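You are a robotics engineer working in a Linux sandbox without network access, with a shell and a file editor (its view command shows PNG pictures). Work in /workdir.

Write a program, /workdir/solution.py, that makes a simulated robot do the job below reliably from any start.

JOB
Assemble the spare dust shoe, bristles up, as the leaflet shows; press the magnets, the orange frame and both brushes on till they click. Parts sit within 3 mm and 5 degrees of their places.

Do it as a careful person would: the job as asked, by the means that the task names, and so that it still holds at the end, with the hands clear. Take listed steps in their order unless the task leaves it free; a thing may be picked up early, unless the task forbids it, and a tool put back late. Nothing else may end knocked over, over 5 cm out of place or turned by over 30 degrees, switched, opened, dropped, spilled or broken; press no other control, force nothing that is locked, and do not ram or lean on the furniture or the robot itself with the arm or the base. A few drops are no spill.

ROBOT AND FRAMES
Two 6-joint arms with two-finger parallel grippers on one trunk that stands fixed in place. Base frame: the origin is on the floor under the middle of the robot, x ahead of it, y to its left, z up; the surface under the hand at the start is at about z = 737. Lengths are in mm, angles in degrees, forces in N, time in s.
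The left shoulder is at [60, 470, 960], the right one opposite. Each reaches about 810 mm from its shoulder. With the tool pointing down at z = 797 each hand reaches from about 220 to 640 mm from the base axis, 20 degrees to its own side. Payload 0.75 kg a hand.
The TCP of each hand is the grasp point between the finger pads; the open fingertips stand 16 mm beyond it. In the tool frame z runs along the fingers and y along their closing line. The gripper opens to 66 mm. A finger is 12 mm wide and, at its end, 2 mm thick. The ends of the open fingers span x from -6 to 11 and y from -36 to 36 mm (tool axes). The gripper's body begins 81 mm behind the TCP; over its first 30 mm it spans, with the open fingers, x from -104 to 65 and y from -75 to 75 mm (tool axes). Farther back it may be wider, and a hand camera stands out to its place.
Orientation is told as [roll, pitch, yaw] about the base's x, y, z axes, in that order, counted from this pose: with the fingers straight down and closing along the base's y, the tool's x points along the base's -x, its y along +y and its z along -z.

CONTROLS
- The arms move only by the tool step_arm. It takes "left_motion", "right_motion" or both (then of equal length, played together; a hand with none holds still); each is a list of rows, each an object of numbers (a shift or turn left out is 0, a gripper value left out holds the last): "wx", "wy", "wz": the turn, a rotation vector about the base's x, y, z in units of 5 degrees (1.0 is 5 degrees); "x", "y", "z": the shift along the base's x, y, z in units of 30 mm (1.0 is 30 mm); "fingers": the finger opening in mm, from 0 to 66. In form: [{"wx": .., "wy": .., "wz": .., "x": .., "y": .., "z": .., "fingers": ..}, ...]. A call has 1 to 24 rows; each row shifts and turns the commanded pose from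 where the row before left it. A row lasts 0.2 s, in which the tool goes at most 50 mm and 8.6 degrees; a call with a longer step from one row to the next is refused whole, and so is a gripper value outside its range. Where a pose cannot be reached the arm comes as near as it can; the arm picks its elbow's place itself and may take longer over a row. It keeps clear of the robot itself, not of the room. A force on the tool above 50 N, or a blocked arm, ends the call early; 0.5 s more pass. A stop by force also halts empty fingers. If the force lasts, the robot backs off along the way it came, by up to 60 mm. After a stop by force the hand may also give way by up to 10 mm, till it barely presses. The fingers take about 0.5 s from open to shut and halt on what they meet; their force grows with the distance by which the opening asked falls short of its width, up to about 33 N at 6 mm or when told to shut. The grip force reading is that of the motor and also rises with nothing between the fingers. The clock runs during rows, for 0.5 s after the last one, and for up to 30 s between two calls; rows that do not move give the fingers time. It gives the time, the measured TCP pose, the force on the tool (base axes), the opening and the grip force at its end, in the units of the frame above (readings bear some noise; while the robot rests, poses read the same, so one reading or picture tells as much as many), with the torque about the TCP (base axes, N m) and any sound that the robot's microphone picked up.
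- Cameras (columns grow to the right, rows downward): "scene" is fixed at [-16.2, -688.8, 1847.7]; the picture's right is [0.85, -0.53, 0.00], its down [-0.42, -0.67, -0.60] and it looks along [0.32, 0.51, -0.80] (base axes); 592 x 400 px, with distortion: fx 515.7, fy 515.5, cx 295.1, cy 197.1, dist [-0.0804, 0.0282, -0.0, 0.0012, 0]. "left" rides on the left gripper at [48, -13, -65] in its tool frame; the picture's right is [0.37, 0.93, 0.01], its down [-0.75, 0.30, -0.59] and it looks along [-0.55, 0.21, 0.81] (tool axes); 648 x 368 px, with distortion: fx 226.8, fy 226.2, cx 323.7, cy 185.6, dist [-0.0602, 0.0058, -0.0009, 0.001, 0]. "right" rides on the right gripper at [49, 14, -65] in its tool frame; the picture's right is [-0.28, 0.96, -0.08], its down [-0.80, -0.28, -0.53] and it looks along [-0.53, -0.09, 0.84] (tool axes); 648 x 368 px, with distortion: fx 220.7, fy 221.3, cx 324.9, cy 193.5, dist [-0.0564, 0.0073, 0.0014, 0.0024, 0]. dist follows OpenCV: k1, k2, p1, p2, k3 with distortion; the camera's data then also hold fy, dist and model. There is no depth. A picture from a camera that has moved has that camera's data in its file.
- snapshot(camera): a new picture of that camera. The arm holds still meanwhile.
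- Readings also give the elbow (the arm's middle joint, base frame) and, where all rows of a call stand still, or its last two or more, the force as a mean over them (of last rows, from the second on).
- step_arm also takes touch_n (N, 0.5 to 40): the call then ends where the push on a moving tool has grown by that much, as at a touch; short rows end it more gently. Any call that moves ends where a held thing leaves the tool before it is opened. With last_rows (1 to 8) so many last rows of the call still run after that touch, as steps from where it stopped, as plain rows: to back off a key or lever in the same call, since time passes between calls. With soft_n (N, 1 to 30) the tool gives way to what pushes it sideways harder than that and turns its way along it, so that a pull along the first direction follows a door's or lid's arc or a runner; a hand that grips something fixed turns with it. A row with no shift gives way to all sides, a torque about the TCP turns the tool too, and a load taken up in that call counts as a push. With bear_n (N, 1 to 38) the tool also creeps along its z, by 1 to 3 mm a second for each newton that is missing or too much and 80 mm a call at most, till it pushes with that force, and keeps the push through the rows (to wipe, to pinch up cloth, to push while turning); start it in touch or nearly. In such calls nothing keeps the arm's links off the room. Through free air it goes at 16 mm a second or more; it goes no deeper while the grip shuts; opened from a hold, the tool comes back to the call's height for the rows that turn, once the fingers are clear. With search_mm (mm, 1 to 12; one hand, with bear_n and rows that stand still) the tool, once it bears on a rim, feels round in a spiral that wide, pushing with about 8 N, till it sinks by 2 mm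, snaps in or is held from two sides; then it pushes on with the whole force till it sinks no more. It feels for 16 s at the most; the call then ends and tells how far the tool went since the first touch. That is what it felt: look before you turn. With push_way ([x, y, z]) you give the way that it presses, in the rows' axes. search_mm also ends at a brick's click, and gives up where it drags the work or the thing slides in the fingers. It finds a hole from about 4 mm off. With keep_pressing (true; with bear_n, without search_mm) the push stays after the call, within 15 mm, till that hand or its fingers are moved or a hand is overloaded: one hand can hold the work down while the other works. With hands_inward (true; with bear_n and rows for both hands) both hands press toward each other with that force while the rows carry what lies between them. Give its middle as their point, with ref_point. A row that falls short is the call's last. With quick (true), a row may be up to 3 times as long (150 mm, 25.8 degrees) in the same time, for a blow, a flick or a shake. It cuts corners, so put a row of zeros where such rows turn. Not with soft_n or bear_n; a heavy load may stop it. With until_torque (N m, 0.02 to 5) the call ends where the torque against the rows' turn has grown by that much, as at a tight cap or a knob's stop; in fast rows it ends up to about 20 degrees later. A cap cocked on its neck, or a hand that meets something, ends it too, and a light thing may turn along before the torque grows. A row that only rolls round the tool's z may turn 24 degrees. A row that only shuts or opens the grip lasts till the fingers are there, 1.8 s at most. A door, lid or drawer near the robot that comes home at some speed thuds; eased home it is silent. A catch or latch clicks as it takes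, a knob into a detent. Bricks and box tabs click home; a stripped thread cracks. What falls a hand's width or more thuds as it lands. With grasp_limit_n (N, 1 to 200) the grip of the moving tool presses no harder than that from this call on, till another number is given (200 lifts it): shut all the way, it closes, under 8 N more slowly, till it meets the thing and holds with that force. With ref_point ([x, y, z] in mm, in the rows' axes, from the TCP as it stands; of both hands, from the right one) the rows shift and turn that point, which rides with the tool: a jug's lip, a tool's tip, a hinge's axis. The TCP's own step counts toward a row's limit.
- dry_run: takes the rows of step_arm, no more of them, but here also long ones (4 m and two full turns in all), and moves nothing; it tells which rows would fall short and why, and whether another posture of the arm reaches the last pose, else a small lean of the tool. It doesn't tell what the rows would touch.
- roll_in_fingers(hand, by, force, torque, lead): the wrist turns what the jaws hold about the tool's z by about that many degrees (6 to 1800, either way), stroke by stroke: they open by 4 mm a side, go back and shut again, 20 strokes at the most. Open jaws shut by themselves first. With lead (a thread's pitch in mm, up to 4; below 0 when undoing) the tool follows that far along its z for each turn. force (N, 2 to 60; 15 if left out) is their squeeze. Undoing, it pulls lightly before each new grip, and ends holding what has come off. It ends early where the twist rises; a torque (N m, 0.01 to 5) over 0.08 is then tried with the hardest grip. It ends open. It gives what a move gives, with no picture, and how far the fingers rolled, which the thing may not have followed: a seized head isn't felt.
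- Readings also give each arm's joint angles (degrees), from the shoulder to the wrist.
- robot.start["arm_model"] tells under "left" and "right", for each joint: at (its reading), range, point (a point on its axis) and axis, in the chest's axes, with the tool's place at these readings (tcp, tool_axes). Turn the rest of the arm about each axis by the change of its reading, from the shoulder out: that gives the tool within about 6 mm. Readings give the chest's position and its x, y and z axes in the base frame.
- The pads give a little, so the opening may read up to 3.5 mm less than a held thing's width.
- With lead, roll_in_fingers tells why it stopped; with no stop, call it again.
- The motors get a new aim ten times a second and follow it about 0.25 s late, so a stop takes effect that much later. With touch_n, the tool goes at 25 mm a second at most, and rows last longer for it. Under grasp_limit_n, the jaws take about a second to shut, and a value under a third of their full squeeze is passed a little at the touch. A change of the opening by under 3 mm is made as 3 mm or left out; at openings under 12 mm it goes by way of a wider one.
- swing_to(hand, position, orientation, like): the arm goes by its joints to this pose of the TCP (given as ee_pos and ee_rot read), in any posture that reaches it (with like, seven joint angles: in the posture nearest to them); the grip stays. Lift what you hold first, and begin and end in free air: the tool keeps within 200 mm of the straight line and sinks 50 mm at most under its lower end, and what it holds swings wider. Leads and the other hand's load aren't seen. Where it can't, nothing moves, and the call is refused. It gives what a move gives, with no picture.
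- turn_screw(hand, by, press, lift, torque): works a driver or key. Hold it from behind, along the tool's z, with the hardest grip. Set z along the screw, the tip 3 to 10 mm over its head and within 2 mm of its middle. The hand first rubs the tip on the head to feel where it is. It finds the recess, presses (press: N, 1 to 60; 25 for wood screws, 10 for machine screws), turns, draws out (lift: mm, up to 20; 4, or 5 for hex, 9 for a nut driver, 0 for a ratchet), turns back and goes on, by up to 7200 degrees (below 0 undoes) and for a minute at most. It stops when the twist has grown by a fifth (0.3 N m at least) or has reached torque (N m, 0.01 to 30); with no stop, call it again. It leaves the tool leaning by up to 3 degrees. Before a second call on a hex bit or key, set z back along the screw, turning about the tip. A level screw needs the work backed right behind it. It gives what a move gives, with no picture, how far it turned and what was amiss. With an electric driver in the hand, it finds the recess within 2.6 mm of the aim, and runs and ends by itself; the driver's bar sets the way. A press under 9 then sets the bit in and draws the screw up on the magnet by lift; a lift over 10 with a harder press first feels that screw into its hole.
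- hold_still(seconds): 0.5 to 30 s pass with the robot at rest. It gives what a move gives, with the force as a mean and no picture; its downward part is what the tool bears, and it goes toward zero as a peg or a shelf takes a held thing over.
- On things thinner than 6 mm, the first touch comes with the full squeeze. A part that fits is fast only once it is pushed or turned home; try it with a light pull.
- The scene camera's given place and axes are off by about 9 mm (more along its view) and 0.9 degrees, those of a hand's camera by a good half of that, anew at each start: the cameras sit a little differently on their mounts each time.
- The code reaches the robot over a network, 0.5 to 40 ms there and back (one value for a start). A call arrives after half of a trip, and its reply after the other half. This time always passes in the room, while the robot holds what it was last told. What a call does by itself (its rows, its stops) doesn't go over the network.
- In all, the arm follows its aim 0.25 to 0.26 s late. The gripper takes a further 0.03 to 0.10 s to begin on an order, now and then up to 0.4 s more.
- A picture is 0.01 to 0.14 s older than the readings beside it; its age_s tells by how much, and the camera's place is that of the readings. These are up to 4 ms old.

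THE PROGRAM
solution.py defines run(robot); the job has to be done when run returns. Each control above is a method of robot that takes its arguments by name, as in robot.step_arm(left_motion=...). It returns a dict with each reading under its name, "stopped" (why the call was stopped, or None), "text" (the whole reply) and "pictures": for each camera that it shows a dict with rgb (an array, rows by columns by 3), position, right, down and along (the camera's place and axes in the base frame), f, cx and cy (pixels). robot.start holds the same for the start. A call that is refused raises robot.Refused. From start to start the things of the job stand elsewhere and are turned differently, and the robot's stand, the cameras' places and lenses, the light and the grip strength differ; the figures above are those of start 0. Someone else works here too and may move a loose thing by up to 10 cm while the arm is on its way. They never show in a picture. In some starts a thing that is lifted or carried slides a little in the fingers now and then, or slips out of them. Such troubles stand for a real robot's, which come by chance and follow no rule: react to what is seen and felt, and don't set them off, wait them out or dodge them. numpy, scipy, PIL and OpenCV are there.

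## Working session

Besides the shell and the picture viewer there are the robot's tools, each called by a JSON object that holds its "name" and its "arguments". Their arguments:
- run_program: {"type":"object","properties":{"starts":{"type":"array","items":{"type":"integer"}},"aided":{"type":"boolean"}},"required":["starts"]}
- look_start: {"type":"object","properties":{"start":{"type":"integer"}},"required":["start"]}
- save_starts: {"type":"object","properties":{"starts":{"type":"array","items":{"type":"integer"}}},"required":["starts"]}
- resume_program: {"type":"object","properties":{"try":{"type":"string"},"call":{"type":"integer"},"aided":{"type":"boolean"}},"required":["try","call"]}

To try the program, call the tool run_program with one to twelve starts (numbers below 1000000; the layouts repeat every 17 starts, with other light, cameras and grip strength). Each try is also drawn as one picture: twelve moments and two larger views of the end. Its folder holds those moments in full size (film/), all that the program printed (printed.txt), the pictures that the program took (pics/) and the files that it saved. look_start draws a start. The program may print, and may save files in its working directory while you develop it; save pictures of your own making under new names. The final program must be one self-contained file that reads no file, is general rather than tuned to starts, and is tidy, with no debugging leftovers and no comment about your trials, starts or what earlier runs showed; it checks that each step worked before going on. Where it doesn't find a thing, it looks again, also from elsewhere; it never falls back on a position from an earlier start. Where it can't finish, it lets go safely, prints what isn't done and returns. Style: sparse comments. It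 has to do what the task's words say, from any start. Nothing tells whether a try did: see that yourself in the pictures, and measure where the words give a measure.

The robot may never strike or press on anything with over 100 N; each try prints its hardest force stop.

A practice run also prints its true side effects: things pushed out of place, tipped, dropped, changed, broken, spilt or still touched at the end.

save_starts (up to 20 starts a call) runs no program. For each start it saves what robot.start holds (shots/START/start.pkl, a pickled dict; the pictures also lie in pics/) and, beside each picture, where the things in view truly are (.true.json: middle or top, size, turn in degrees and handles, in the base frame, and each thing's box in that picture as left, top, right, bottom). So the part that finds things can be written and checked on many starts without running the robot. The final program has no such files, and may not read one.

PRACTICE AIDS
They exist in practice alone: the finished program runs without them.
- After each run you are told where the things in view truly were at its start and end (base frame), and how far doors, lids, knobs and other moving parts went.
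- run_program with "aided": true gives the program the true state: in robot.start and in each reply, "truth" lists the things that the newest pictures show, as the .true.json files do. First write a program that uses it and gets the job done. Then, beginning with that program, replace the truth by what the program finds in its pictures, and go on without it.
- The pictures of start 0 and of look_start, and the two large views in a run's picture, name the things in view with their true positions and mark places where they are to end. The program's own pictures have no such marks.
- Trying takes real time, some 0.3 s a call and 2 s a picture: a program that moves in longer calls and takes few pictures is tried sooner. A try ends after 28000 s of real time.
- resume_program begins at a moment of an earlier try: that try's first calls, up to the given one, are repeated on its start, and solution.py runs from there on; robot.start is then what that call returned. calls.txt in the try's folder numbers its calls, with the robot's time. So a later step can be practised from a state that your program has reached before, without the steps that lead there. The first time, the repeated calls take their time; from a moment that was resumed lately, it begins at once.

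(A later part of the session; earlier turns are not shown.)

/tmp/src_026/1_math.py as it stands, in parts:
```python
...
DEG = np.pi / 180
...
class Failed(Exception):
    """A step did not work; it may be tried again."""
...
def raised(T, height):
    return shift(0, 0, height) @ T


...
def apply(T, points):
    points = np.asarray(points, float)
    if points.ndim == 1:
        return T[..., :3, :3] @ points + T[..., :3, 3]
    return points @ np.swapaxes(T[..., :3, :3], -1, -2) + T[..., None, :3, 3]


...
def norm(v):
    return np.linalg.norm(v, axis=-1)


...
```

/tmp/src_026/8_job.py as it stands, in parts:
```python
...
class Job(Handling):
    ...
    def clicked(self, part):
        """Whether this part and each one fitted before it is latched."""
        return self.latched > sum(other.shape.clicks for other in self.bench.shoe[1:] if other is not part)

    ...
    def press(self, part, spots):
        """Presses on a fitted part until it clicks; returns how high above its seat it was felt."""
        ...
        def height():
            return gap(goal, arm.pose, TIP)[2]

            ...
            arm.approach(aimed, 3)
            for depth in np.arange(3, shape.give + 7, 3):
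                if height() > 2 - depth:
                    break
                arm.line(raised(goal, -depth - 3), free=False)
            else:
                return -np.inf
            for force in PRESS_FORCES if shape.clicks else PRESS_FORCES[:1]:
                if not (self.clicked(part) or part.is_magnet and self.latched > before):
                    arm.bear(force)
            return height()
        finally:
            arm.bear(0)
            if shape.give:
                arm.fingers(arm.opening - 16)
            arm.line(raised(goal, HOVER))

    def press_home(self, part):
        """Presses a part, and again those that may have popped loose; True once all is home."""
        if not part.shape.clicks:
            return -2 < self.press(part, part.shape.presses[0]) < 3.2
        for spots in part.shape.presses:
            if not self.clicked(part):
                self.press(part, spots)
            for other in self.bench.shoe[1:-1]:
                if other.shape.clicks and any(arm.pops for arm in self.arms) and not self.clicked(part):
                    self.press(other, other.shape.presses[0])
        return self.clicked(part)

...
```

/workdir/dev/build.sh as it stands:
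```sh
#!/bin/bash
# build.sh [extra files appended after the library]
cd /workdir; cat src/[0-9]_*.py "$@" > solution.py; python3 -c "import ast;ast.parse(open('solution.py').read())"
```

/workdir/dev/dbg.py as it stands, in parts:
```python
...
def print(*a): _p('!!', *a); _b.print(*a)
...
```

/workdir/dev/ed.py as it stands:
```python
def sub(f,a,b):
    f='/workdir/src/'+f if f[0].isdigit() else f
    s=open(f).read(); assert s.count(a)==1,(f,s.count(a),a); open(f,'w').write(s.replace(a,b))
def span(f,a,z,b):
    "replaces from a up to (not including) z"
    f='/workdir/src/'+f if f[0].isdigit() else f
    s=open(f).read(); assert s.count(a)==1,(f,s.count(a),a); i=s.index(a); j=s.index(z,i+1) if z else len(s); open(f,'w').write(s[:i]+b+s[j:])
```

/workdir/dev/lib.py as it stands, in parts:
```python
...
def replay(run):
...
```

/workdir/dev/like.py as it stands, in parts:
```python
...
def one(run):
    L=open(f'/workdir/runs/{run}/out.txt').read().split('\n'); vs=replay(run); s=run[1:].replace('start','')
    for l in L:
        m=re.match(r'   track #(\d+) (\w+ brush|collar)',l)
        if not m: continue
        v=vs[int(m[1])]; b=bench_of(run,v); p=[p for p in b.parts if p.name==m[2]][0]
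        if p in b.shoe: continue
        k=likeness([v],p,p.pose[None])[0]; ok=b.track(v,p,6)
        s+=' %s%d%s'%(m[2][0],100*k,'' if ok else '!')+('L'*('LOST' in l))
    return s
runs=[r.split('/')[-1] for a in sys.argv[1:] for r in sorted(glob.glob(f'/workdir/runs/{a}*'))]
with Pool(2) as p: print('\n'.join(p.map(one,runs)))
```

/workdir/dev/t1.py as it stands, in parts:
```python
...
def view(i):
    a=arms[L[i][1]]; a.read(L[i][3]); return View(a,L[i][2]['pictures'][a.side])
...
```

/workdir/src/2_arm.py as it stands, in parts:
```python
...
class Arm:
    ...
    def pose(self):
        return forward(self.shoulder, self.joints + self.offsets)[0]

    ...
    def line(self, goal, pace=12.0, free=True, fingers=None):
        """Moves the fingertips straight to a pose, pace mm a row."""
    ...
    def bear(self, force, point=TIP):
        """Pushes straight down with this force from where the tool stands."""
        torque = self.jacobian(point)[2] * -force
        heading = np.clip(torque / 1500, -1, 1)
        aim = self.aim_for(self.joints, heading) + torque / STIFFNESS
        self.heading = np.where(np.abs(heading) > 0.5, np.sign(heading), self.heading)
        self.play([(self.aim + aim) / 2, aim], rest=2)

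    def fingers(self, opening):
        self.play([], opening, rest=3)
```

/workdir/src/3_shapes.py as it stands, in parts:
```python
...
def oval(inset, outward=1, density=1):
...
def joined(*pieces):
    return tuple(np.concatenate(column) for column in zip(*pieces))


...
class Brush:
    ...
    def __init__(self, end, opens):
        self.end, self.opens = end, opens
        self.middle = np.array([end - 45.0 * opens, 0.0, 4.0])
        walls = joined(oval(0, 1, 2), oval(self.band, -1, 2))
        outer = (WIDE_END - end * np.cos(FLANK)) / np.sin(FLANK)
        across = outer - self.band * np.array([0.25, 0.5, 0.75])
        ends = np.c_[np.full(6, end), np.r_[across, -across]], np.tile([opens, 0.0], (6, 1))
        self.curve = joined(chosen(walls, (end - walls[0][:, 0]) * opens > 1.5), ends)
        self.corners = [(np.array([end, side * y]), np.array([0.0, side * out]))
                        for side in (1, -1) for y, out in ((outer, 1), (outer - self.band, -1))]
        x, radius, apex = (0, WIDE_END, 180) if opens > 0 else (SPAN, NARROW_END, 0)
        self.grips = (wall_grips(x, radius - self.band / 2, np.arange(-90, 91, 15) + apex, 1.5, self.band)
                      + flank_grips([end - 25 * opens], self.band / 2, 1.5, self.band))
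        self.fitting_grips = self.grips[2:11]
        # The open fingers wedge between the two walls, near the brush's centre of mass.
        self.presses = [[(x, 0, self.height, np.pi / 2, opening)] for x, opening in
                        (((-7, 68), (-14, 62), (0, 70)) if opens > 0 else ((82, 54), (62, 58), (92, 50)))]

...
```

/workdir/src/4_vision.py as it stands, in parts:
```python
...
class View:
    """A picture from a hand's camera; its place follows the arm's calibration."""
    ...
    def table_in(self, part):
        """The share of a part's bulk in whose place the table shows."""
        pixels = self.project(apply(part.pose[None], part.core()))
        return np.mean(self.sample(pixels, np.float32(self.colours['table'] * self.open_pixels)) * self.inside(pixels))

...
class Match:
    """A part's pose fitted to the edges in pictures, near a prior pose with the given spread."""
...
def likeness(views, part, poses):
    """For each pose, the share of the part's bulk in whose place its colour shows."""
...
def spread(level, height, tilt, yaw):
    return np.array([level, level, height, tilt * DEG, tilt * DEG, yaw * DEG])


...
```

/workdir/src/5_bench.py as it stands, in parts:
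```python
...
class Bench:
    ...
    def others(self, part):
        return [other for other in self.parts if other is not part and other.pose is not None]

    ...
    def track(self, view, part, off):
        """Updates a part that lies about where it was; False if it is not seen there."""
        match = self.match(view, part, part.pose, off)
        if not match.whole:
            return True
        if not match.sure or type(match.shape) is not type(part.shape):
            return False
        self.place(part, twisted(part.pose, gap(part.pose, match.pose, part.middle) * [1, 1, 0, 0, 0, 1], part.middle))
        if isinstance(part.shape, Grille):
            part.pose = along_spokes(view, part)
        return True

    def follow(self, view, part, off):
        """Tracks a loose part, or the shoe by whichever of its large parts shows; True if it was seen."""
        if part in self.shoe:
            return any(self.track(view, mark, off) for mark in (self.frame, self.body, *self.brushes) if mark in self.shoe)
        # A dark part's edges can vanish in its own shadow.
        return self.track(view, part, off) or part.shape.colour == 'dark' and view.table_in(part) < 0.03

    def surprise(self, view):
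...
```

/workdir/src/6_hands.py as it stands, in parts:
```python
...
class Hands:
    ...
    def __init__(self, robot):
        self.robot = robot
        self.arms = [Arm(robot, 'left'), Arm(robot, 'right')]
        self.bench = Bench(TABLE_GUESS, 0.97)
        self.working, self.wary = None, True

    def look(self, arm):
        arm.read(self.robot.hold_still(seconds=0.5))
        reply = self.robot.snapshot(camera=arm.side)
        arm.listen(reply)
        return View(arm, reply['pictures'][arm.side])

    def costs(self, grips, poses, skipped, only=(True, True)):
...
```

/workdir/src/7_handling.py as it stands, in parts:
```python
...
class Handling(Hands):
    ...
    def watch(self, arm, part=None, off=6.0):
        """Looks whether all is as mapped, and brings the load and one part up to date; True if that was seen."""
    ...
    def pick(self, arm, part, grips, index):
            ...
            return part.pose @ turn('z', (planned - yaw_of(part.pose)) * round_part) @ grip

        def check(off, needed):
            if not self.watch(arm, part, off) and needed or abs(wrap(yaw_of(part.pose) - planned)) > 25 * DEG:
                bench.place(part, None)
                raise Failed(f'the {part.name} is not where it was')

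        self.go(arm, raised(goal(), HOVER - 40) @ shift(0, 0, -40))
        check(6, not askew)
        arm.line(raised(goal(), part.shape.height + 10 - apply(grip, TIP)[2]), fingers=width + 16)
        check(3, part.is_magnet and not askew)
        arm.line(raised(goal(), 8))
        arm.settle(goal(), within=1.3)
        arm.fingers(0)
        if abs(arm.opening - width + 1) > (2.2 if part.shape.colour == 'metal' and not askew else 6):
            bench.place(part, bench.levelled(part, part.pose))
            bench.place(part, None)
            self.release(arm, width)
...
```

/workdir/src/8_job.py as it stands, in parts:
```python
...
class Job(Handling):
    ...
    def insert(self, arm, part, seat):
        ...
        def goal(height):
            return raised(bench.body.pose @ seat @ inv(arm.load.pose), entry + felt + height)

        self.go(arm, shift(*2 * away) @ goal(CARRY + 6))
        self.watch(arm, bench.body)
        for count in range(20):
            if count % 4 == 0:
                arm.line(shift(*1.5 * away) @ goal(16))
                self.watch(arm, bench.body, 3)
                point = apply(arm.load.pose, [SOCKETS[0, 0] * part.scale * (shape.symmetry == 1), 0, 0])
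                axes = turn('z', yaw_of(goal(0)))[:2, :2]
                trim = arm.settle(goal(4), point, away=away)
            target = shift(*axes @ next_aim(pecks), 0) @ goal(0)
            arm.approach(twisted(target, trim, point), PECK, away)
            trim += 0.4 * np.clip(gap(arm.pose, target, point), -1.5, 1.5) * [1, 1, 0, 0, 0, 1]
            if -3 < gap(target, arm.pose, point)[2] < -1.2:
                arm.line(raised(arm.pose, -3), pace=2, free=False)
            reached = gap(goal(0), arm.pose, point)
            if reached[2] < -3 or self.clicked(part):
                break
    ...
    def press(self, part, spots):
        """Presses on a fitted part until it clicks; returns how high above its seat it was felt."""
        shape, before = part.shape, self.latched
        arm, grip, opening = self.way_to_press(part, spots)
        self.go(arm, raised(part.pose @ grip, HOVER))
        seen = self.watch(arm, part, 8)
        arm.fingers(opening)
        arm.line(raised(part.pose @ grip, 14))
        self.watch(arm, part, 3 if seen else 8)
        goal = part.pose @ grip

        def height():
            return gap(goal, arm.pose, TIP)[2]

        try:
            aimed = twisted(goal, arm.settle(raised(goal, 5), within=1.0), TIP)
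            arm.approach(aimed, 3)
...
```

```bash
cd /workdir/dev && python3 - <<'E'
from ed import *
sub('5_bench.py','''        return self.track(view, part, off) or part.shape.colour == 'dark' and view.table_in(part) < 0.03
''','''        return (self.track(view, part, off)
                or part.shape.colour == 'dark' and likeness([view], part, part.pose[None])[0] > 0.86)

    def on_pegs(self, view, brush):
        """Whether both ends of a fitted brush show where the frame's pegs are."""
        match = max((Match([view], brush, spread(3, 2, 3, 4), self.others(brush), radii=radii)
                     for radii in ((4, 2.5, 1.5), (10, 7, 4, 2.5, 1.5))), key=lambda match: match.share)
        holes = brush.shape.holes * brush.scale
        return match.share > 0.65 and norm((apply(match.pose, holes) - apply(brush.pose, holes))[:, :2]).max() < 3
''')
sub('3_shapes.py','''        walls = joined(oval(0, 1, 2)''','''        self.holes = np.array([[end - 15.0 * opens, y, 0.0] for y in (43, -43)])
        walls = joined(oval(0, 1, 2)''')
sub('6_hands.py','''        self.working, self.wary = None, True
''','''        self.working, self.view, self.wary = None, None, True
''')
sub('6_hands.py','''        return View(arm, reply['pictures'][arm.side])
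''','''        self.view = View(arm, reply['pictures'][arm.side])
        return self.view
''')
sub('7_handling.py','''        check(6, not askew)
''','''        check(6, not askew or part.shape.colour != 'metal')
''')
sub('8_job.py','''                self.watch(arm, bench.body, 3)
''','''                self.watch(arm, bench.body, 3)
                if shape.symmetry == 1 and arm.load_view is None:
                    raise Failed(f'the {part.name} has shifted in the fingers')
''')
sub('8_job.py','''        arm.fingers(opening)
        arm.line(raised(part.pose @ grip, 14))
''','''        if part is self.bench.shoe[-1] and shape.give and seen and not self.bench.on_pegs(self.view, part):
            raise Loose(f'the {part.name} is not on its pegs')
        arm.fingers(opening)
        arm.line(raised(part.pose @ grip, 14))
''')
E
sed -n '/def press(/,/def mount/p' ../src/8_job.py | head -5; python3 seat.py 025 026 2>&1 | head -120 | cut -c1-200
```

```text
    def press(self, part, spots):
        """Presses on a fitted part until it clicks; returns how high above its seat it was felt."""
        shape, before = part.shape, self.latched
        arm, grip, opening = self.way_to_press(part, spots)
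        self.go(arm, raised(part.pose @ grip, HOVER))
25_13 w [-45.  12.   1.] lean 0 n1 last [ 0.25 -0.84 -4.6 -0.03 -0.05 -0.19] F 4 bear [ 0.28 -0.78 -8.81 0.03 0.05 -0.12] F 10 OK
      #73 True share 1.00 n 134 [0.2 0.5 3.4 0.7 0.5 3.6]
      #74 True share 1.00 n 134 [0.1 0.3 2.4 0.5 0.3 2.3]
25_13 n [119. -19.   1.] lean 0 n1 last [ 1.3 0.03 -5.65 -0.25 -0.24 0.05] F 2 bear [ 1.82 -0.12 -9.72 -0.34 -0.57 0. ] F 12 OK
      #91 True share 0.89 n 86 [ 0.2 -0.3  7.4 -0.3 -0.3  5.4]
      #92 True share 0.86 n 80 [ 1.5  0.5  3.7 -1.1  0.5  4.3]
25_14 w [-23.  40.   1.] lean 0 n1 last [ 0.23 -0.85 -5.8 -0.13 0.02 -0.28] F 2 bear [ 0.6 -1. -9.73 -0.16 -0.07 -0.32] F 11 OK
      #105 True share 1.00 n 134 [0.5 0.7 2.4 0.2 0.7 4.2]
      #106 True share 0.99 n 132 [0.4 0.2 3.1 0.3 0.2 2.4]
25_14 n [123. -10.   1.] lean 0 n1 last [ 0.51 0.87 -4.83 -0.15 0.07 -0.16] F 5 bear [ 0.95 1. -8.77 -0.3 -0.35 -0.16] F 14 OK
      #112 True share 0.97 n 106 [-0.3  0.2  3.7 -0.2  0.2  3.8]
      #113 True share 0.85 n 80 [-0.2  0.5  5.3  0.2  0.6  3.1]
25_15 w [-31.  31.   1.] lean 0 n2 last [ 0.33 -0.96 -3.89 -0.15 -0.11 -0.11] F 9 bear [ 0.54 -1.12 -6.99 -0.19 -0.16 -0.14] F 15 OK
      #118 True share 1.00 n 134 [-0.2  0.5  3.3  0.2  0.5  3.5]
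      #119 True share 0.91 n 122 [0.2 1.4 1.5 0.2 1.5 4.8]
25_15 n [117.  -9.   1.] lean 0 n1 last [ 0.23 -0.03 -4.62 -0.27 0.02 0.02] F 3 bear [ 1.54 -0.55 -9.44 -0.37 -0.48 0.12] F 12 OK
      #129 True share 0.97 n 106 [-0.5 -0.4  2.3 -0.3 -0.4  2.1]
      #130 True share 0.89 n 84 [-0.2  0.2  1.6 -0.6  0.2  2.8]

25_7 w [-40. -23.   1.] lean 0 n1 last [ 0.91 0.41 -4.56 0.04 0.02 -0.05] F 3 bear [ 1.07 0.49 -10.03 0.2 -0.02 -0.04] F 10 OK
      #86 True share 0.90 n 93 [-0.1 -0.4  2.8  0.2 -0.3  3.7]
      #87 True share 0.72 n 76 [-0.9 -0.2  1.7 -0.4 -0.2  2.9]
25_7 n [124.   0.   1.] lean 0 n1 last [-0.38 0.19 -6. -0.06 0.03 -0.13] F 2 bear [ 0.12 0.25 -11.24 -0.01 -0.03 -0.19] F 12
25_8 w [-45. -12.   1.] lean 0 n2 last [ 0.58 -0.21 -3.49 -0.02 -0.02 0.29] F 6 bear [ -0. 0.38 -10.49 0.03 -0.14 0.3 ] F 12 OK
      #96 True share 0.99 n 133 [ 0.6 -0.   3.6  0.5 -0.   3. ]
      #97 True share 1.00 n 134 [ 0.5 -0.1  3.6  0.7 -0.1  2.7]
25_8 n [105. -32.   1.] lean 0 n1 last [-0.97 0.04 -5. -0.04 -0.27 0.14] F 4 bear [-1.4 0.46 -9.55 0.13 -0.22 0.28] F 10
25_9 w [-39. -23.   1.] lean 0 n1 last [-0.26 0.09 -4.54 -0.11 0.17 0.03] F 3 bear [ -2.35 0.25 -10.7 -0. 0.78 0.01] F 9 OK
      #108 False share 1.00 n 120 [1.3 0.5 4.7 1.9 0.5 3.6]
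      #109 True share 1.00 n 119 [-0.8  0.   3.3  0.3  0.   2.3]
25_9 n [121.   0.   1.] lean 0 n1 last [-0.6 -0.28 -5.23 -0.01 0.26 -0.2 ] F 4 bear [ 0.92 -0.55 -9.32 -0.08 -0.11 -0.07] F 10 OK
      #119 True share 0.92 n 85 [ 0.4 -0.1  7.8 -0.7 -0.1  6.5]
      #120 True share 0.72 n 88 [ 1.7  0.5  6.  -0.8  0.5  5.5]
26_0 w [-40. -23.   1.] lean 0 n9 last [ 0.7 -0.44 -5.36 0.02 -0.11 -0.14] F 3 bear [ 0.94 -0.35 -9.04 0.15 -0.09 -0.24] F 10 OK
      #89 True share 0.97 n 117 [-0.2 -0.4  2.5 -0.5 -0.4  2. ]
      #90 True share 0.96 n 110 [-0.1 -0.3  2.2 -0.4 -0.3  1.1]
26_0 n [119. -19.   1.] lean 0 n2 last [-0.14 -0.6 -4.39 -0.03 0.23 0.27] F 6 bear [-0.09 -0.56 -7.48 -0.08 0.27 0.27] F 12 OK
      #96 True share 0.79 n 85 [-0.5 -0.5 11.   0.6 -0.1  2.4]
      #97 False share 0.68 n 84 [-0.3  0.9  2.2 -0.5  0.9  4.9]
26_1 w [-44.  12.   1.] lean 0 n1 last [ 1.01 -0.27 -5.65 0.04 -0.23 -0.18] F 3 bear [ 0.65 0.38 -9.27 0.2 -0.19 -0.28] F 12 OK
      #88 True share 1.00 n 134 [ 0.4 -0.   3.3  0.8 -0.   2.8]
      #89 True share 0.99 n 133 [0.6 0.3 1.6 0.4 0.3 3.1]
26_1 n [122.   0.   1.] lean 0 n1 last [ 0.11 -1.58 -5.43 0.06 -0.08 0.12] F 4 bear [ 0.57 -1.49 -10.77 0.03 -0.14 0.24] F 15 OK
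      #95 True share 0.94 n 90 [ 0.3 -0.2  3.3 -0.3 -0.2  3.3]
      #96 True share 0.69 n 60 [1.5 0.5 1.5 0.3 0.5 4.2]
26_10 w [-22. -38.   1.] lean 0 n1 last [-0.42 0.22 -5.73 0.07 -0.03 -0.19] F 3 bear [ 0.65 -0.34 -9.27 -0.31 -0.42 -0.17] F 11 OK
      #138 True share 0.78 n 92 [ 0.9  0.   2.7 -0.1  0.1  3.3]
      #139 True share 0.93 n 108 [-0.1 -0.2  2.5  0.1  0.   8.3]
26_10 n [117.   0.   1.] lean 0 n1 last [-0.74 0.22 -5.57 -0.03 0.1 0.43] F 3 bear [-1.13 0.81 -9.91 0.07 0.17 0.43] F 10 OK
      #145 False share 0.86 n 101 [-0.5 -1.3  6.9 -0.9 -1.3  4.6]
      #146 False share 0.83 n 100 [-0.3 -1.3  7.6 -1.  -1.1  2.3]
26_11 w [-44.  12.   1.] lean 0 n1 last [ 0.73 -0.43 -5.74 -0.06 -0.09 0.07] F 2 bear [ 0.52 -0.64 -10.92 -0.15 -0.12 0.11] F 10 OK
      #78 True share 1.00 n 127 [ 0.5  0.6  3.  -0.2  0.6  4.5]
      #79 True share 0.93 n 118 [ 0.5  1.3  1.3 -0.2  1.4  5.7]
26_11 n [118. -19.   1.] lean 0 n14 last [-1.87 1.06 -3.94 0.04 -0.17 0.03] F 7 bear [-1.59 1.04 -8.97 0.19 -0.23 0.03] F 10 OK
      #92 True share 0.83 n 106 [-0.9 -0.3  4.9 -0.7 -0.3  3. ]
      #93 True share 0.83 n 101 [-1.1 -1.5  6.7 -1.6 -1.4  1.2]
26_16 w [-42.  11.   1.] lean 0 n1 last [ 1.26 -1.65 -3.13 0.06 -0.5 0.08] F 9 bear [ 12.46 -9.97 -13.77 -3.1 -5.81 0.23] F 20 BAD
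      #129 True share 0.62 n 49 [ -8.8  -7.8   9.4 -12.4  -7.3   0.8]
      #130 True share 0.37 n 52 [-7.5  1.2  5.4  1.7  2.3 14.3]
26_16 w [-38.  21.   3.] lean 24 n1 last [ 1.14 0.06 -4.43 0.08 -0.02 0.02] F 5 bear [ 3.25 4.48 -13.39 0.48 -1.86 2.45] F 8 BAD
      #158 True share 0.57 n 55 [ 0.4 -1.6  1.9  4.3 -1.5  3. ]
      #159 True share 0.68 n 91 [ 1.  -1.2  3.   5.5 -1.1  2. ]
26_2 w [-24.  40.   3.] lean 12 n3 last [-1.7 -0.69 -3.9 -0.45 -0.15 -0.32] F 8 bear [-0.51 -2.22 -7.78 -1.12 -0.02 -0.76] F 10 BAD
      #69 True share 0.87 n 117 [ 2.2 -1.   2.7  4.7 -0.9  4.3]
      #70 True share 0.85 n 28 [-2.7 -1.  -1.1  1.4 -0.8  1.7]
26_2 w [-45. -12.   1.] lean 0 n9 last [-1.08 -2.07 -6.16 0.2 -0.03 0.03] F 3 bear [ -1.09 -1.47 -10.25 0.18 -0.17 0.1 ] F 11 OK
      #93 True share 0.95 n 127 [0.3 1.1 1.5 0.5 1.4 8.1]
      #94 True share 0.77 n 88 [ 2.9 -1.   0.9  0.8 -0.9 -0.3]
26_2 n [120. -19.   1.] lean 0 n20 last [ 1.22 1.5 -2.98 -0.12 -0.2 -0.1 ] F 9 bear []
26_2 n [120.  19.   1.] lean 0 n1 last [ 0.44 0.23 -5.62 0.09 -0.01 0.07] F 3 bear [ 0.2 0.39 -10.14 0.23 0.13 0.13] F 11 OK
      #122 True share 0.84 n 107 [-0.7 -0.9  4.8  0.3 -0.9  3.5]
      #123 True share 0.94 n 115 [-0.7 -0.4  2.8 -0.3 -0.4  3.4]
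26_3 w [-46.   0.   1.] lean 0 n1 last [-0.51 -0.07 -4.72 -0.03 -0.01 -0.12] F 3 bear [ 0.18 -0.54 -10.51 -0.11 -0.41 -0.04] F 13 OK
      #92 True share 0.99 n 132 [0.1 0.  3.5 0.3 0.  3.3]
      #93 True share 0.83 n 111 [-0.3  0.3  0.9 -0.7  0.3  2.6]
26_3 n [104. -32.   1.] lean 0 n1 last [-1.06 0.42 -5.36 -0.14 -0.13 -0.15] F 4 bear [ -0.68 0.68 -10. -0.17 -0.19 -0.07] F 13
26_5 w [-22. -38.   1.] lean 0 n1 last [ 0.72 -0.39 -4.57 0.01 -0.07 0.05] F 7 bear [ 0.53 -0.23 -8.92 -0.33 -0.42 0.15] F 17 OK
      #87 True share 0.98 n 120 [-0.4  0.3  2.4 -0.5  0.3  3.8]
      #88 True share 0.91 n 105 [-0.   0.3  1.7 -0.1  0.3  2.4]
26_5 n [115.   9.   1.] lean 0 n2 last [-0.31 1.46 -4.86 -0.04 0.14 -0.06] F 2 bear [-0.26 1.66 -9.7 0.04 0.23 -0.11] F 12 OK
      #94 False share 1.00 n 113 [-1.  -0.2  3.8 -0.2 -0.2  2.9]
      #95 True share 0.98 n 117 [-0.6 -0.3  2.1  0.1 -0.3  2.6]
```

```bash
cd /workdir/dev && python3 - <<'E'
from ed import *
sub('8_job.py','''        if part is self.bench.shoe[-1] and shape.give and seen and not self.bench.on_pegs(self.view, part):
            raise Loose(f'the {part.name} is not on its pegs')
''','''        if seen and part in self.bench.brushes and not self.bench.on_pegs(self.view, part):
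            return -np.inf
''')
sub('8_job.py','''                if not (self.clicked(part) or part.is_magnet and self.latched > before):
                    arm.bear(force)
''','''                if self.clicked(part) or part.is_magnet and self.latched > before or height() < -shape.give - 4:
                    break
                arm.bear(force)
''')
sub('8_job.py','''            if not self.clicked(part):
                self.press(part, spots)
            for other''','''            if not self.clicked(part) and self.press(part, spots) < -part.shape.give and part in self.bench.brushes:
                break
            for other''')
E
grep -n "HEIGHT" ../runs/02[56]*/out.txt -B8 | grep -A3 "PRESS.*magnet" | head; sed -n '/CHECKPOINT first/,/CHECKPOINT collar/p' ../runs/026_start10/out.txt | cut -c1-150 | grep -v "peck\|settle" | head -90
```

```text
../runs/025_start13/out.txt-36-PRESS first magnet 0.0 call 146
../runs/025_start13/out.txt-37-   track #33 body  [ 0.13 -0.64  0.02] share 0.96 n 201
../runs/025_start13/out.txt-38-   track #34 body  [-0.45  0.34 -0.08] share 0.92 n 103
../runs/025_start13/out.txt-39-   settle x1 [ 0.31  0.28  0.9  -0.17 -0.22  0.1 ]
--
../runs/025_start15/out.txt-99-PRESS second magnet 0.0 call 285
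../runs/025_start15/out.txt-100-   track #57 body  [0.01 1.   1.02] share 0.94 n 145
../runs/025_start15/out.txt-101-   track #58 body  [-0.07 -0.04  0.16] share 0.84 n 112
../runs/025_start15/out.txt-102-   settle x1 [-0.08  0.4   0.23  0.36 -0.02 -0.07]
--
CHECKPOINT first magnet 78 level 734.6 scale 0.925
PICK first magnet right at [389. -98.] grip [0. 0. 1.] lean 0 call 78
   track #22 first magnet Lying [ 0.86 -0.19 -6.  ] share 0.94 n 0 
   track #23 first magnet Lying [0. 0. 0.] share 0.89 n 0 CUT
   width 13.9 closed 12.9 lifted 12.9
PUT first magnet [345. -93.] 84
PICK first magnet left at [345. -93.] grip [1. 0. 4.] lean 34 call 95
   track #25 first magnet Lying [-3.27  1.07  0.  ] share 0.95 n 0 
   track #26 first magnet Lying [ 0.51 -0.14  0.  ] share 0.94 n 0 
   width 11.1 closed 9.9 lifted 9.9
PUT first magnet [411. 348.] -159
PICK first magnet left at [411. 348.] grip [0. 0. 7.] lean 0 call 117
   track #28 first magnet Magne [3.4  0.06 0.  ] share 0.89 n 0 
   track #29 first magnet Lying LOST share 0.76 n 0 
   width 11.1 closed 9.9 lifted 27.0
!! Trying again: the first magnet is not where it was.
CHECKPOINT recover 126 
CONFIRM #36 second magnet [ 340. -229.] True LyingMagnet [ 339.1 -228.9  740.2] dz 0.0 tilt 0.0
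CONFIRM #37 first magnet [414. 348.] True Magnet [413.6 348.2 748.5] dz 0.0 tilt 0.0
PICK first magnet left at [414. 348.] grip [0. 0. 7.] lean 0 call 153
   track #38 first magnet Magne [0.29 2.08 0.  ] share 0.83 n 0 
   track #39 first magnet Magne LOST share 0.00 n 0 
   width 11.1 closed 9.9 lifted 27.0
!! Trying again: the first magnet is not where it was.
CHECKPOINT recover 161 
CONFIRM #46 second magnet [ 339. -229.] True LyingMagnet [ 339.2 -229.3  740.2] dz 0.0 tilt 0.0
CONFIRM #47 first magnet [414. 350.] False Magnet
CONFIRM #48 first magnet [326. 394.] True Magnet [325.9 396.5 748.5] dz 0.0 tilt 0.0
PICK first magnet left at [326. 397.] grip [0. 0. 7.] lean 0 call 190
   track #49 first magnet Magne [2.12 1.06 0.  ] share 0.87 n 0 
   track #50 first magnet Magne [ 0.29 -0.19  0.  ] share 0.91 n 0 
   width 11.1 closed 9.9 lifted 9.5
INSERT first magnet call 200
   track #51 body  [ 0.22 -0.12  0.1 ] share 1.00 n 134 
   track #52 body  [-0.15  0.24 -0.05] share 0.99 n 128 
   track #53 body  [-0.01 -0.13 -0.08] share 0.99 n 123 
   TEXT t=420 heard: snap
   bear 8 [  0.67   2.15 -10.23  -0.05   0.02  -0.12] F 10 open 9.5
CHECKPOINT second magnet 221 
PICK second magnet right at [ 339. -229.] grip [0. 0. 1.] lean 0 call 221
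   track #54 second magnet Lying [-0.13  0.37  9.  ] share 0.94 n 0 
   track #55 second magnet Lying [-0.31  0.16  0.  ] share 0.93 n 0 
   width 11.1 closed 9.9 lifted 9.9
PUT second magnet [360. -87.] -58
PICK second magnet right at [360. -87.] grip [0. 0. 1.] lean 0 call 241
   track #57 second magnet Lying [-1.59  0.37  0.  ] share 0.93 n 0 
   track #58 second magnet Lying [-0.66  0.49  0.  ] share 0.92 n 0 
   width 11.1 closed 9.9 lifted 9.9
PUT second magnet [ 345. -114.] 85
PICK second magnet left at [ 345. -114.] grip [0. 0. 5.] lean 44 call 259
   track #60 second magnet Lying [0.53 2.96 0.  ] share 0.82 n 0 
   track #61 second magnet Lying [  1.43   2.55 -42.  ] share 0.67 n 0 
   width 11.1 closed 9.9 lifted 27.0
!! Trying again: the second magnet is not where it was.
CHECKPOINT recover 268 
CONFIRM #68 second magnet [ 347. -108.] True LyingMagnet [ 345.3 -112.9  740.2] dz 0.0 tilt 0.0
PICK second magnet left at [ 345. -113.] grip [0. 0. 5.] lean 44 call 290
   track #69 second magnet Lying [0.55 1.36 3.  ] share 0.86 n 0 
   track #70 second magnet Lying [  1.2   2.9 -45. ] share 0.67 n 0 
   width 11.1 closed 9.9 lifted 27.0
!! Trying again: the second magnet is not where it was.
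CHECKPOINT recover 299 
CONFIRM #77 second magnet [ 347. -109.] True LyingMagnet [ 345.  -112.6  740.2] dz 0.0 tilt 0.0
PICK second magnet left at [ 345. -113.] grip [0. 0. 5.] lean 44 call 321
   track #78 second magnet Lying [0.81 1.14 3.  ] share 0.87 n 0 
   track #79 second magnet Lying LOST share 0.66 n 0 
   width 11.1 closed 9.9 lifted 27.0
!! Trying again: the second magnet is not where it was.
CHECKPOINT recover 330 
CONFIRM #86 second magnet [ 346. -111.] True LyingMagnet [ 344.7 -114.   740.2] dz 0.0 tilt 0.0
PICK second magnet left at [ 345. -114.] grip [0. 0. 5.] lean 44 call 352
   track #87 second magnet Lying [0.79 2.37 0.  ] share 0.89 n 0 
   track #88 second magnet Lying [  1.33   4.68 -24.  ] share 0.69 n 0 
   width 11.1 closed 9.9 lifted 23.2
!! Trying again: the fingers missed the second magnet.
CHECKPOINT recover 367 
CONFIRM #95 second magnet [ 347. -107.] True LyingMagnet [ 343.7 -119.1  740.2] dz 0.0 tilt 0.0
PICK second magnet left at [ 344. -119.] grip [1. 0. 4.] lean 34 call 389
   track #96 second magnet Lying [0.08 1.39 0.  ] share 0.93 n 0 
   track #97 second magnet Lying [ 0.22 -0.62  0.  ] share 0.95 n 0 
   width 11.1 closed 9.9 lifted 9.9
PUT second magnet [417. 333.] -165
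PICK second magnet left at [417. 333.] grip [0. 0. 7.] lean 0 call 410
   track #99 second magnet Magne [ 2.58 -0.93  0.  ] share 0.92 n 0 
   track #100 second magnet Magne [ 0.14 -0.43  0.  ] share 0.91 n 0 
   width 11.1 closed 9.9 lifted 9.9
INSERT second magnet call 421
   track #101 body  [-1.59  1.33 -0.16] share 1.00 n 147 
   track #102 body  [-0.19  0.23  0.02] share 1.00 n 131 
   TEXT t=788 heard: snap
```

```bash
cd /workdir/dev && cat see.py; rm -f /tmp/a.png; python3 see.py 026_start10 3 3 250,100,450,260 28 29 39 60 61 97 2>&1 | tail -3
```

```text
# see.py run cols scale crop  [run/]idx[:part] ...
from lib import *
run=sys.argv[1]; R={}; cols,sc,crop=int(sys.argv[2]),float(sys.argv[3]),int(sys.argv[4]); ims=[]
for a in sys.argv[5:]:
    if '/' in a: r,a=a.split('/'); run=r if '_' in r else run[:9]+r
    if run not in R: R={run:replay(run)}
    i,*n=a.split(':'); v=R[run][int(i)]; ps=[p for k in n for m,p in v.parts.items() if m.startswith(k.lstrip('-').replace('_',' '))]
    class N:
        middle=np.zeros(3)
        def outline(s,e): return (np.zeros((0,3)),)*3
    if n and n[0][0]=='-': ps=[Part('x',N(),1,shift(*ps[0].place))] if ps else []
    if n and n[0][0]=='@': ps=[Part('x',N(),1,shift(*map(float,n[0][1:].split(',')),v.level+6))]
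    im=np.ascontiguousarray(overlay(v,ps,list(v.parts.values()),sc,crop if ps else None)[::-1,::-1]); cv2.putText(im,run[9:]+'/'+i,(4,16),0,.55,(255,255,0),2); ims.append(im)
mont(ims,cols)
    run=sys.argv[1]; R={}; cols,sc,crop=int(sys.argv[2]),float(sys.argv[3]),int(sys.argv[4]); ims=[]
                                                                            ~~~^^^^^^^^^^^^^
ValueError: invalid literal for int() with base 10: '250,100,450,260'
```

View /tmp/a.png

```text
The path /tmp/a.png does not exist. Please provide a valid path.
```

```bash
cd /workdir/dev && rm -f /tmp/a.png; python3 see.py 026_start10 3 4 50 28:first 29:first 39:first 60:second 61:second 97:second 2>&1 | tail -3
```

```text
    px,n=view.across(p.pose,e); off=view.seek(px,n,p.shape.tone,1.5)
                                                   ^^^^^^^^^^^^
AttributeError: 'Magnet' object has no attribute 'tone'
```

View /tmp/a.png

```text
The path /tmp/a.png does not exist. Please provide a valid path.
```

```bash
cd /workdir/dev && rm -f /tmp/a.png; python3 see.py 026_start10 3 3 70 28:-first 29:-first 39:-first 60:-second 61:-second 97:-second 2>&1 | tail -3
```

```text
(no output)
```

View /tmp/a.png

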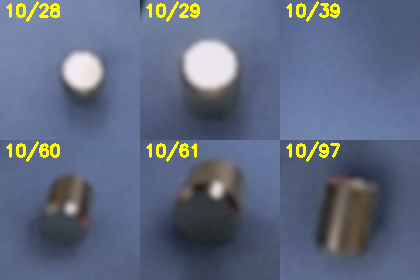

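```bash
cd /workdir/dev && cat > endon.py <<'E'
import sys,re; from lib import *
from multiprocessing import Pool
def one(run):
    out=[]; vs=replay(run)
    for l in open(f'/workdir/runs/{run}/out.txt'):
        m=re.match(r'   track #(\d+) (\w+ magnet) (\w+) (.*)',l)
        if not m: continue
        v=vs[int(m[1])]; p=v.parts.get(m[2])
        if p is None or not isinstance(p.shape,LyingMagnet): continue
        s=(p.place-v.eye)/norm(p.place-v.eye)
        out.append((np.arccos(abs(s@p.pose[:3,0]))/DEG,'%s #%s elev %.0f d %.0f %s %s'%(run,m[1],np.arcsin(-s[2])/DEG,norm(p.place-v.eye),m[3],m[4])))
    return out
runs=[r.split('/')[-1] for a in sys.argv[1:] for r in sorted(glob.glob(f'/workdir/runs/{a}*'))]
with Pool(4) as p:
    for a,s in sorted(sum(p.map(one,runs),[]))[:34]: print('%.0f'%a,s)
E
python3 endon.py 024 025 026
```

```text
25 026_start10 #88 elev 25 d 102 Lying [  1.33   4.68 -24.  ] share 0.69 n 0 
25 026_start10 #79 elev 25 d 101 Lying LOST share 0.66 n 0 
25 026_start10 #70 elev 25 d 102 Lying [  1.2   2.9 -45. ] share 0.67 n 0 
25 026_start10 #61 elev 25 d 101 Lying [  1.43   2.55 -42.  ] share 0.67 n 0 
27 025_start13 #39 elev 27 d 99 Lying [-0.48  0.33  6.  ] share 0.85 n 0
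29 026_start2 #37 elev 27 d 85 Lying [0. 0. 0.] share 0.41 n 0 CUT
29 026_start3 #58 elev 29 d 99 Lying [ 0.01 -0.44  0.  ] share 0.92 n 0 
29 025_start14 #42 elev 27 d 105 Lying [-0.16 -0.71  3.  ] share 0.84 n 0
35 025_start13 #38 elev 35 d 142 Lying [2.81 3.13 0.  ] share 0.90 n 0
35 026_start10 #78 elev 35 d 147 Lying [0.81 1.14 3.  ] share 0.87 n 0 
36 026_start10 #60 elev 36 d 149 Lying [0.53 2.96 0.  ] share 0.82 n 0 
36 026_start10 #87 elev 36 d 148 Lying [0.79 2.37 0.  ] share 0.89 n 0 
36 026_start11 #34 elev 35 d 105 Lying [-0.52  0.83  6.  ] share 0.88 n 0 
37 026_start10 #69 elev 37 d 148 Lying [0.55 1.36 3.  ] share 0.86 n 0 
38 025_start14 #41 elev 37 d 154 Lying [-0.4   0.05  3.  ] share 0.90 n 0
40 025_start16 #33 elev 39 d 151 Lying LOST
40 026_start3 #57 elev 40 d 150 Lying [-0.2   1.08  0.  ] share 0.93 n 0 
41 026_start2 #36 elev 40 d 134 Lying [0. 0. 0.] share 0.89 n 0 CUT
44 026_start16 #59 elev 42 d 115 Lying [-0.5  -0.01 -3.  ] share 0.90 n 0 
46 026_start11 #33 elev 45 d 149 Lying [-1.75  1.57 -3.  ] share 0.92 n 0 
51 026_start3 #55 elev 49 d 106 Lying [-0.64 -0.01 -3.  ] share 0.91 n 0 
53 026_start16 #58 elev 52 d 163 Lying [-0.51 -0.15 -3.  ] share 0.93 n 0 
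59 026_start3 #54 elev 59 d 160 Lying [ 0.28 -0.61  0.  ] share 0.92 n 0 
63 025_start15 #79 elev 60 d 102 Lying [-0.22 -0.23  6.  ] share 0.89 n 0
63 026_start10 #58 elev 62 d 121 Lying [-0.66  0.49  0.  ] share 0.92 n 0 
64 026_start10 #55 elev 63 d 121 Lying [-0.31  0.16  0.  ] share 0.93 n 0 
66 026_start2 #34 elev 66 d 92 Lying [-0.4   0.64  0.  ] share 0.91 n 0 
67 025_start8 #31 elev 63 d 109 Lying [-0.3  -0.85  6.  ] share 0.94 n 0
67 026_start3 #31 elev 67 d 113 Lying [0.34 0.33 3.  ] share 0.93 n 0 
68 026_start5 #26 elev 67 d 156 Lying [ 0.85 -0.32 -3.  ] share 0.95 n 0 
69 025_start7 #29 elev 68 d 154 Lying [-1.46  0.62  6.  ] share 0.93 n 0
69 026_start5 #34 elev 68 d 155 Lying [ 0.22 -0.28 -3.  ] share 0.91 n 0 
70 026_start3 #33 elev 70 d 161 Lying [-1.69  0.1  -6.  ] share 0.92 n 0 
71 026_start16 #61 elev 69 d 170 Lying [ 5.48  5.29 -6.  ] share 0.92 n 0 
```

```bash
cd /workdir/dev && python3 - <<'E'
from ed import *
sub('5_bench.py','''        if not match.whole:
            return True
''','''        if not match.whole or part.is_magnet and off < 4 and 0.5 < match.share < 0.8:
            return True
''')
E
sed -n '/CHECKPOINT grille/,/CHECKPOINT frame/p' ../runs/026_start5/out.txt | cut -c1-120 | head -60
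```

```text
CHECKPOINT grille 252 
PICK grille left at [429. -14.] grip [ 1. -0. 10.] lean 12 call 252
   track #48 grille  [  0.36  -0.07 -18.93] share 1.00 n 40 
   track #49 grille  [0.08 0.12 0.69] share 1.00 n 40 
   settle x2 [-0.83 -0.55  0.24  0.06  0.25  0.12]
   width 11.1 closed 10.9 lifted 10.9
INSERT grille call 263
   track #50 body  [-0.18 -0.15 -0.09] share 0.99 n 108 
   track #51 body  [-0.07  0.07 -0.06] share 1.00 n 116 
   settle x2 [-0.48 -0.37 -0.45 -0.01 -0.04 -0.31]
   peck [ 0.48 -0.65  0.58  0.1  -0.02  0.21] F 16
   peck [ 0.23 -0.69  0.53 -0.1  -0.17 -0.39] F 14
   peck [ 0.22  3.41  1.42  0.12 -0.22 -0.05] F 14
   peck [ 0.01  1.45  0.71  0.08 -0.25 -0.22] F 12
   track #52 body  [-0.27  0.31 -0.02] share 1.00 n 111 
   settle x4 [ 0.03 -0.32  1.59 -0.06 -0.23  0.22]
   peck [ 0.05 -0.11 -1.5  -0.18 -0.35 -0.01] F 8
   peck [-0.31  0.74 -1.58  0.19 -0.11  0.24] F 8
   peck [-0.56 -0.93 -1.43  0.   -0.44 -0.26] F 7
   peck [-1.14 -1.33 -2.28 -0.04  0.2  -0.19] F 10
   track #53 body  [-1.57  0.04 -0.58] share 0.95 n 105 
   settle x4 [ 0.02  0.55  0.5   0.01 -0.35  0.12]
   peck [ 0.29 -0.65 -2.61  0.15  0.05 -0.35] F 9
   peck [ 1.55  0.48 -1.12  0.1  -0.03 -0.04] F 9
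   peck [ 0.38  0.35 -2.13 -0.01 -0.31 -0.12] F 7
   peck [ 0.09  0.36 -2.15 -0.17 -0.38 -0.1 ] F 6
   track #54 body  [-0.52  0.28  0.04] share 0.95 n 105 
   settle x2 [-0.55 -0.23  0.61 -0.11 -0.11  0.19]
   peck [ 0.24 -1.32 -2.7  -0.18 -0.25 -0.25] F 5
   peck [ 0.2  -0.9  -2.54 -0.25 -0.37 -0.31] F 7
   peck [-0.48 -0.66 -2.15  0.01 -0.53 -0.11] F 5
   peck [-2.01 -0.13 -0.75 -0.18 -0.82 -0.36] F 9
   track #55 body  [-1.5   0.05 -0.53] share 0.94 n 106 
   settle x4 [ 0.37  0.2   0.99  0.01 -0.06 -0.  ]
   peck [ 0.41  1.24 -1.68 -0.16 -0.58  0.02] F 10
   peck [ 0.15  1.82 -1.53 -0.03 -0.27 -0.13] F 11
   peck [ 0.13  2.   -1.97  0.08 -0.98 -0.19] F 9
   peck [-0.62  1.05 -2.24  0.05 -0.71 -0.18] F 6
!! Trying again: the grille does not go in.
PUT grille [567. 399.] 83
CHECKPOINT recover 333 
CONFIRM #64 grille [567. 399.] True Grille [571.3 401.9 744.6] dz 0.0 tilt 0.0
PICK grille left at [571. 402.] grip [0. 0. 9.] lean 0 call 356
   track #65 grille  [-0.09 -0.01 -1.7 ] share 1.00 n 40 
   track #66 grille  [0.43 0.13 0.06] share 1.00 n 37 
   settle x2 [-0.34  0.87  0.12  0.12 -0.01  0.07]
   width 11.1 closed 10.9 lifted 10.9
INSERT grille call 367
   track #67 body  [-0.54  0.2  -0.14] share 0.99 n 119 
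   track #68 body  [-0.4  -0.13 -0.01] share 0.98 n 118 
   settle x2 [-0.49 -0.18  0.48  0.08 -0.24 -0.38]
   peck [ 0.72  0.01 -2.38  0.07 -0.19 -0.21] F 10
   bear 8 [ 1.09 -0.26 -9.7  -0.08 -0.67  0.25] F 12 open 10.9
PRESS grille 0.0 call 382
   track #69 body  [ 0.78 -0.11  0.07] share 0.99 n 95 
   track #70 body  [-0.37  0.51  0.09] share 0.99 n 73 
   settle x4 [-0.96  1.17  0.67  0.    0.19  0.05]
   bear 8 [ 0.3   0.27 -5.37 -0.09 -0.28 -0.12] F 14 open 0.0
   HEIGHT -0.4
CHECKPOINT frame 397 
```

```bash
cd /workdir && dev/build.sh dev/dbg.py && python3 -m pyflakes solution.py 2>/dev/null | head; df -h /workdir | tail -1; du -sh runs
```

```text
/dev/vda        252G  5.9G   76G   8% /
4.5G	runs
```

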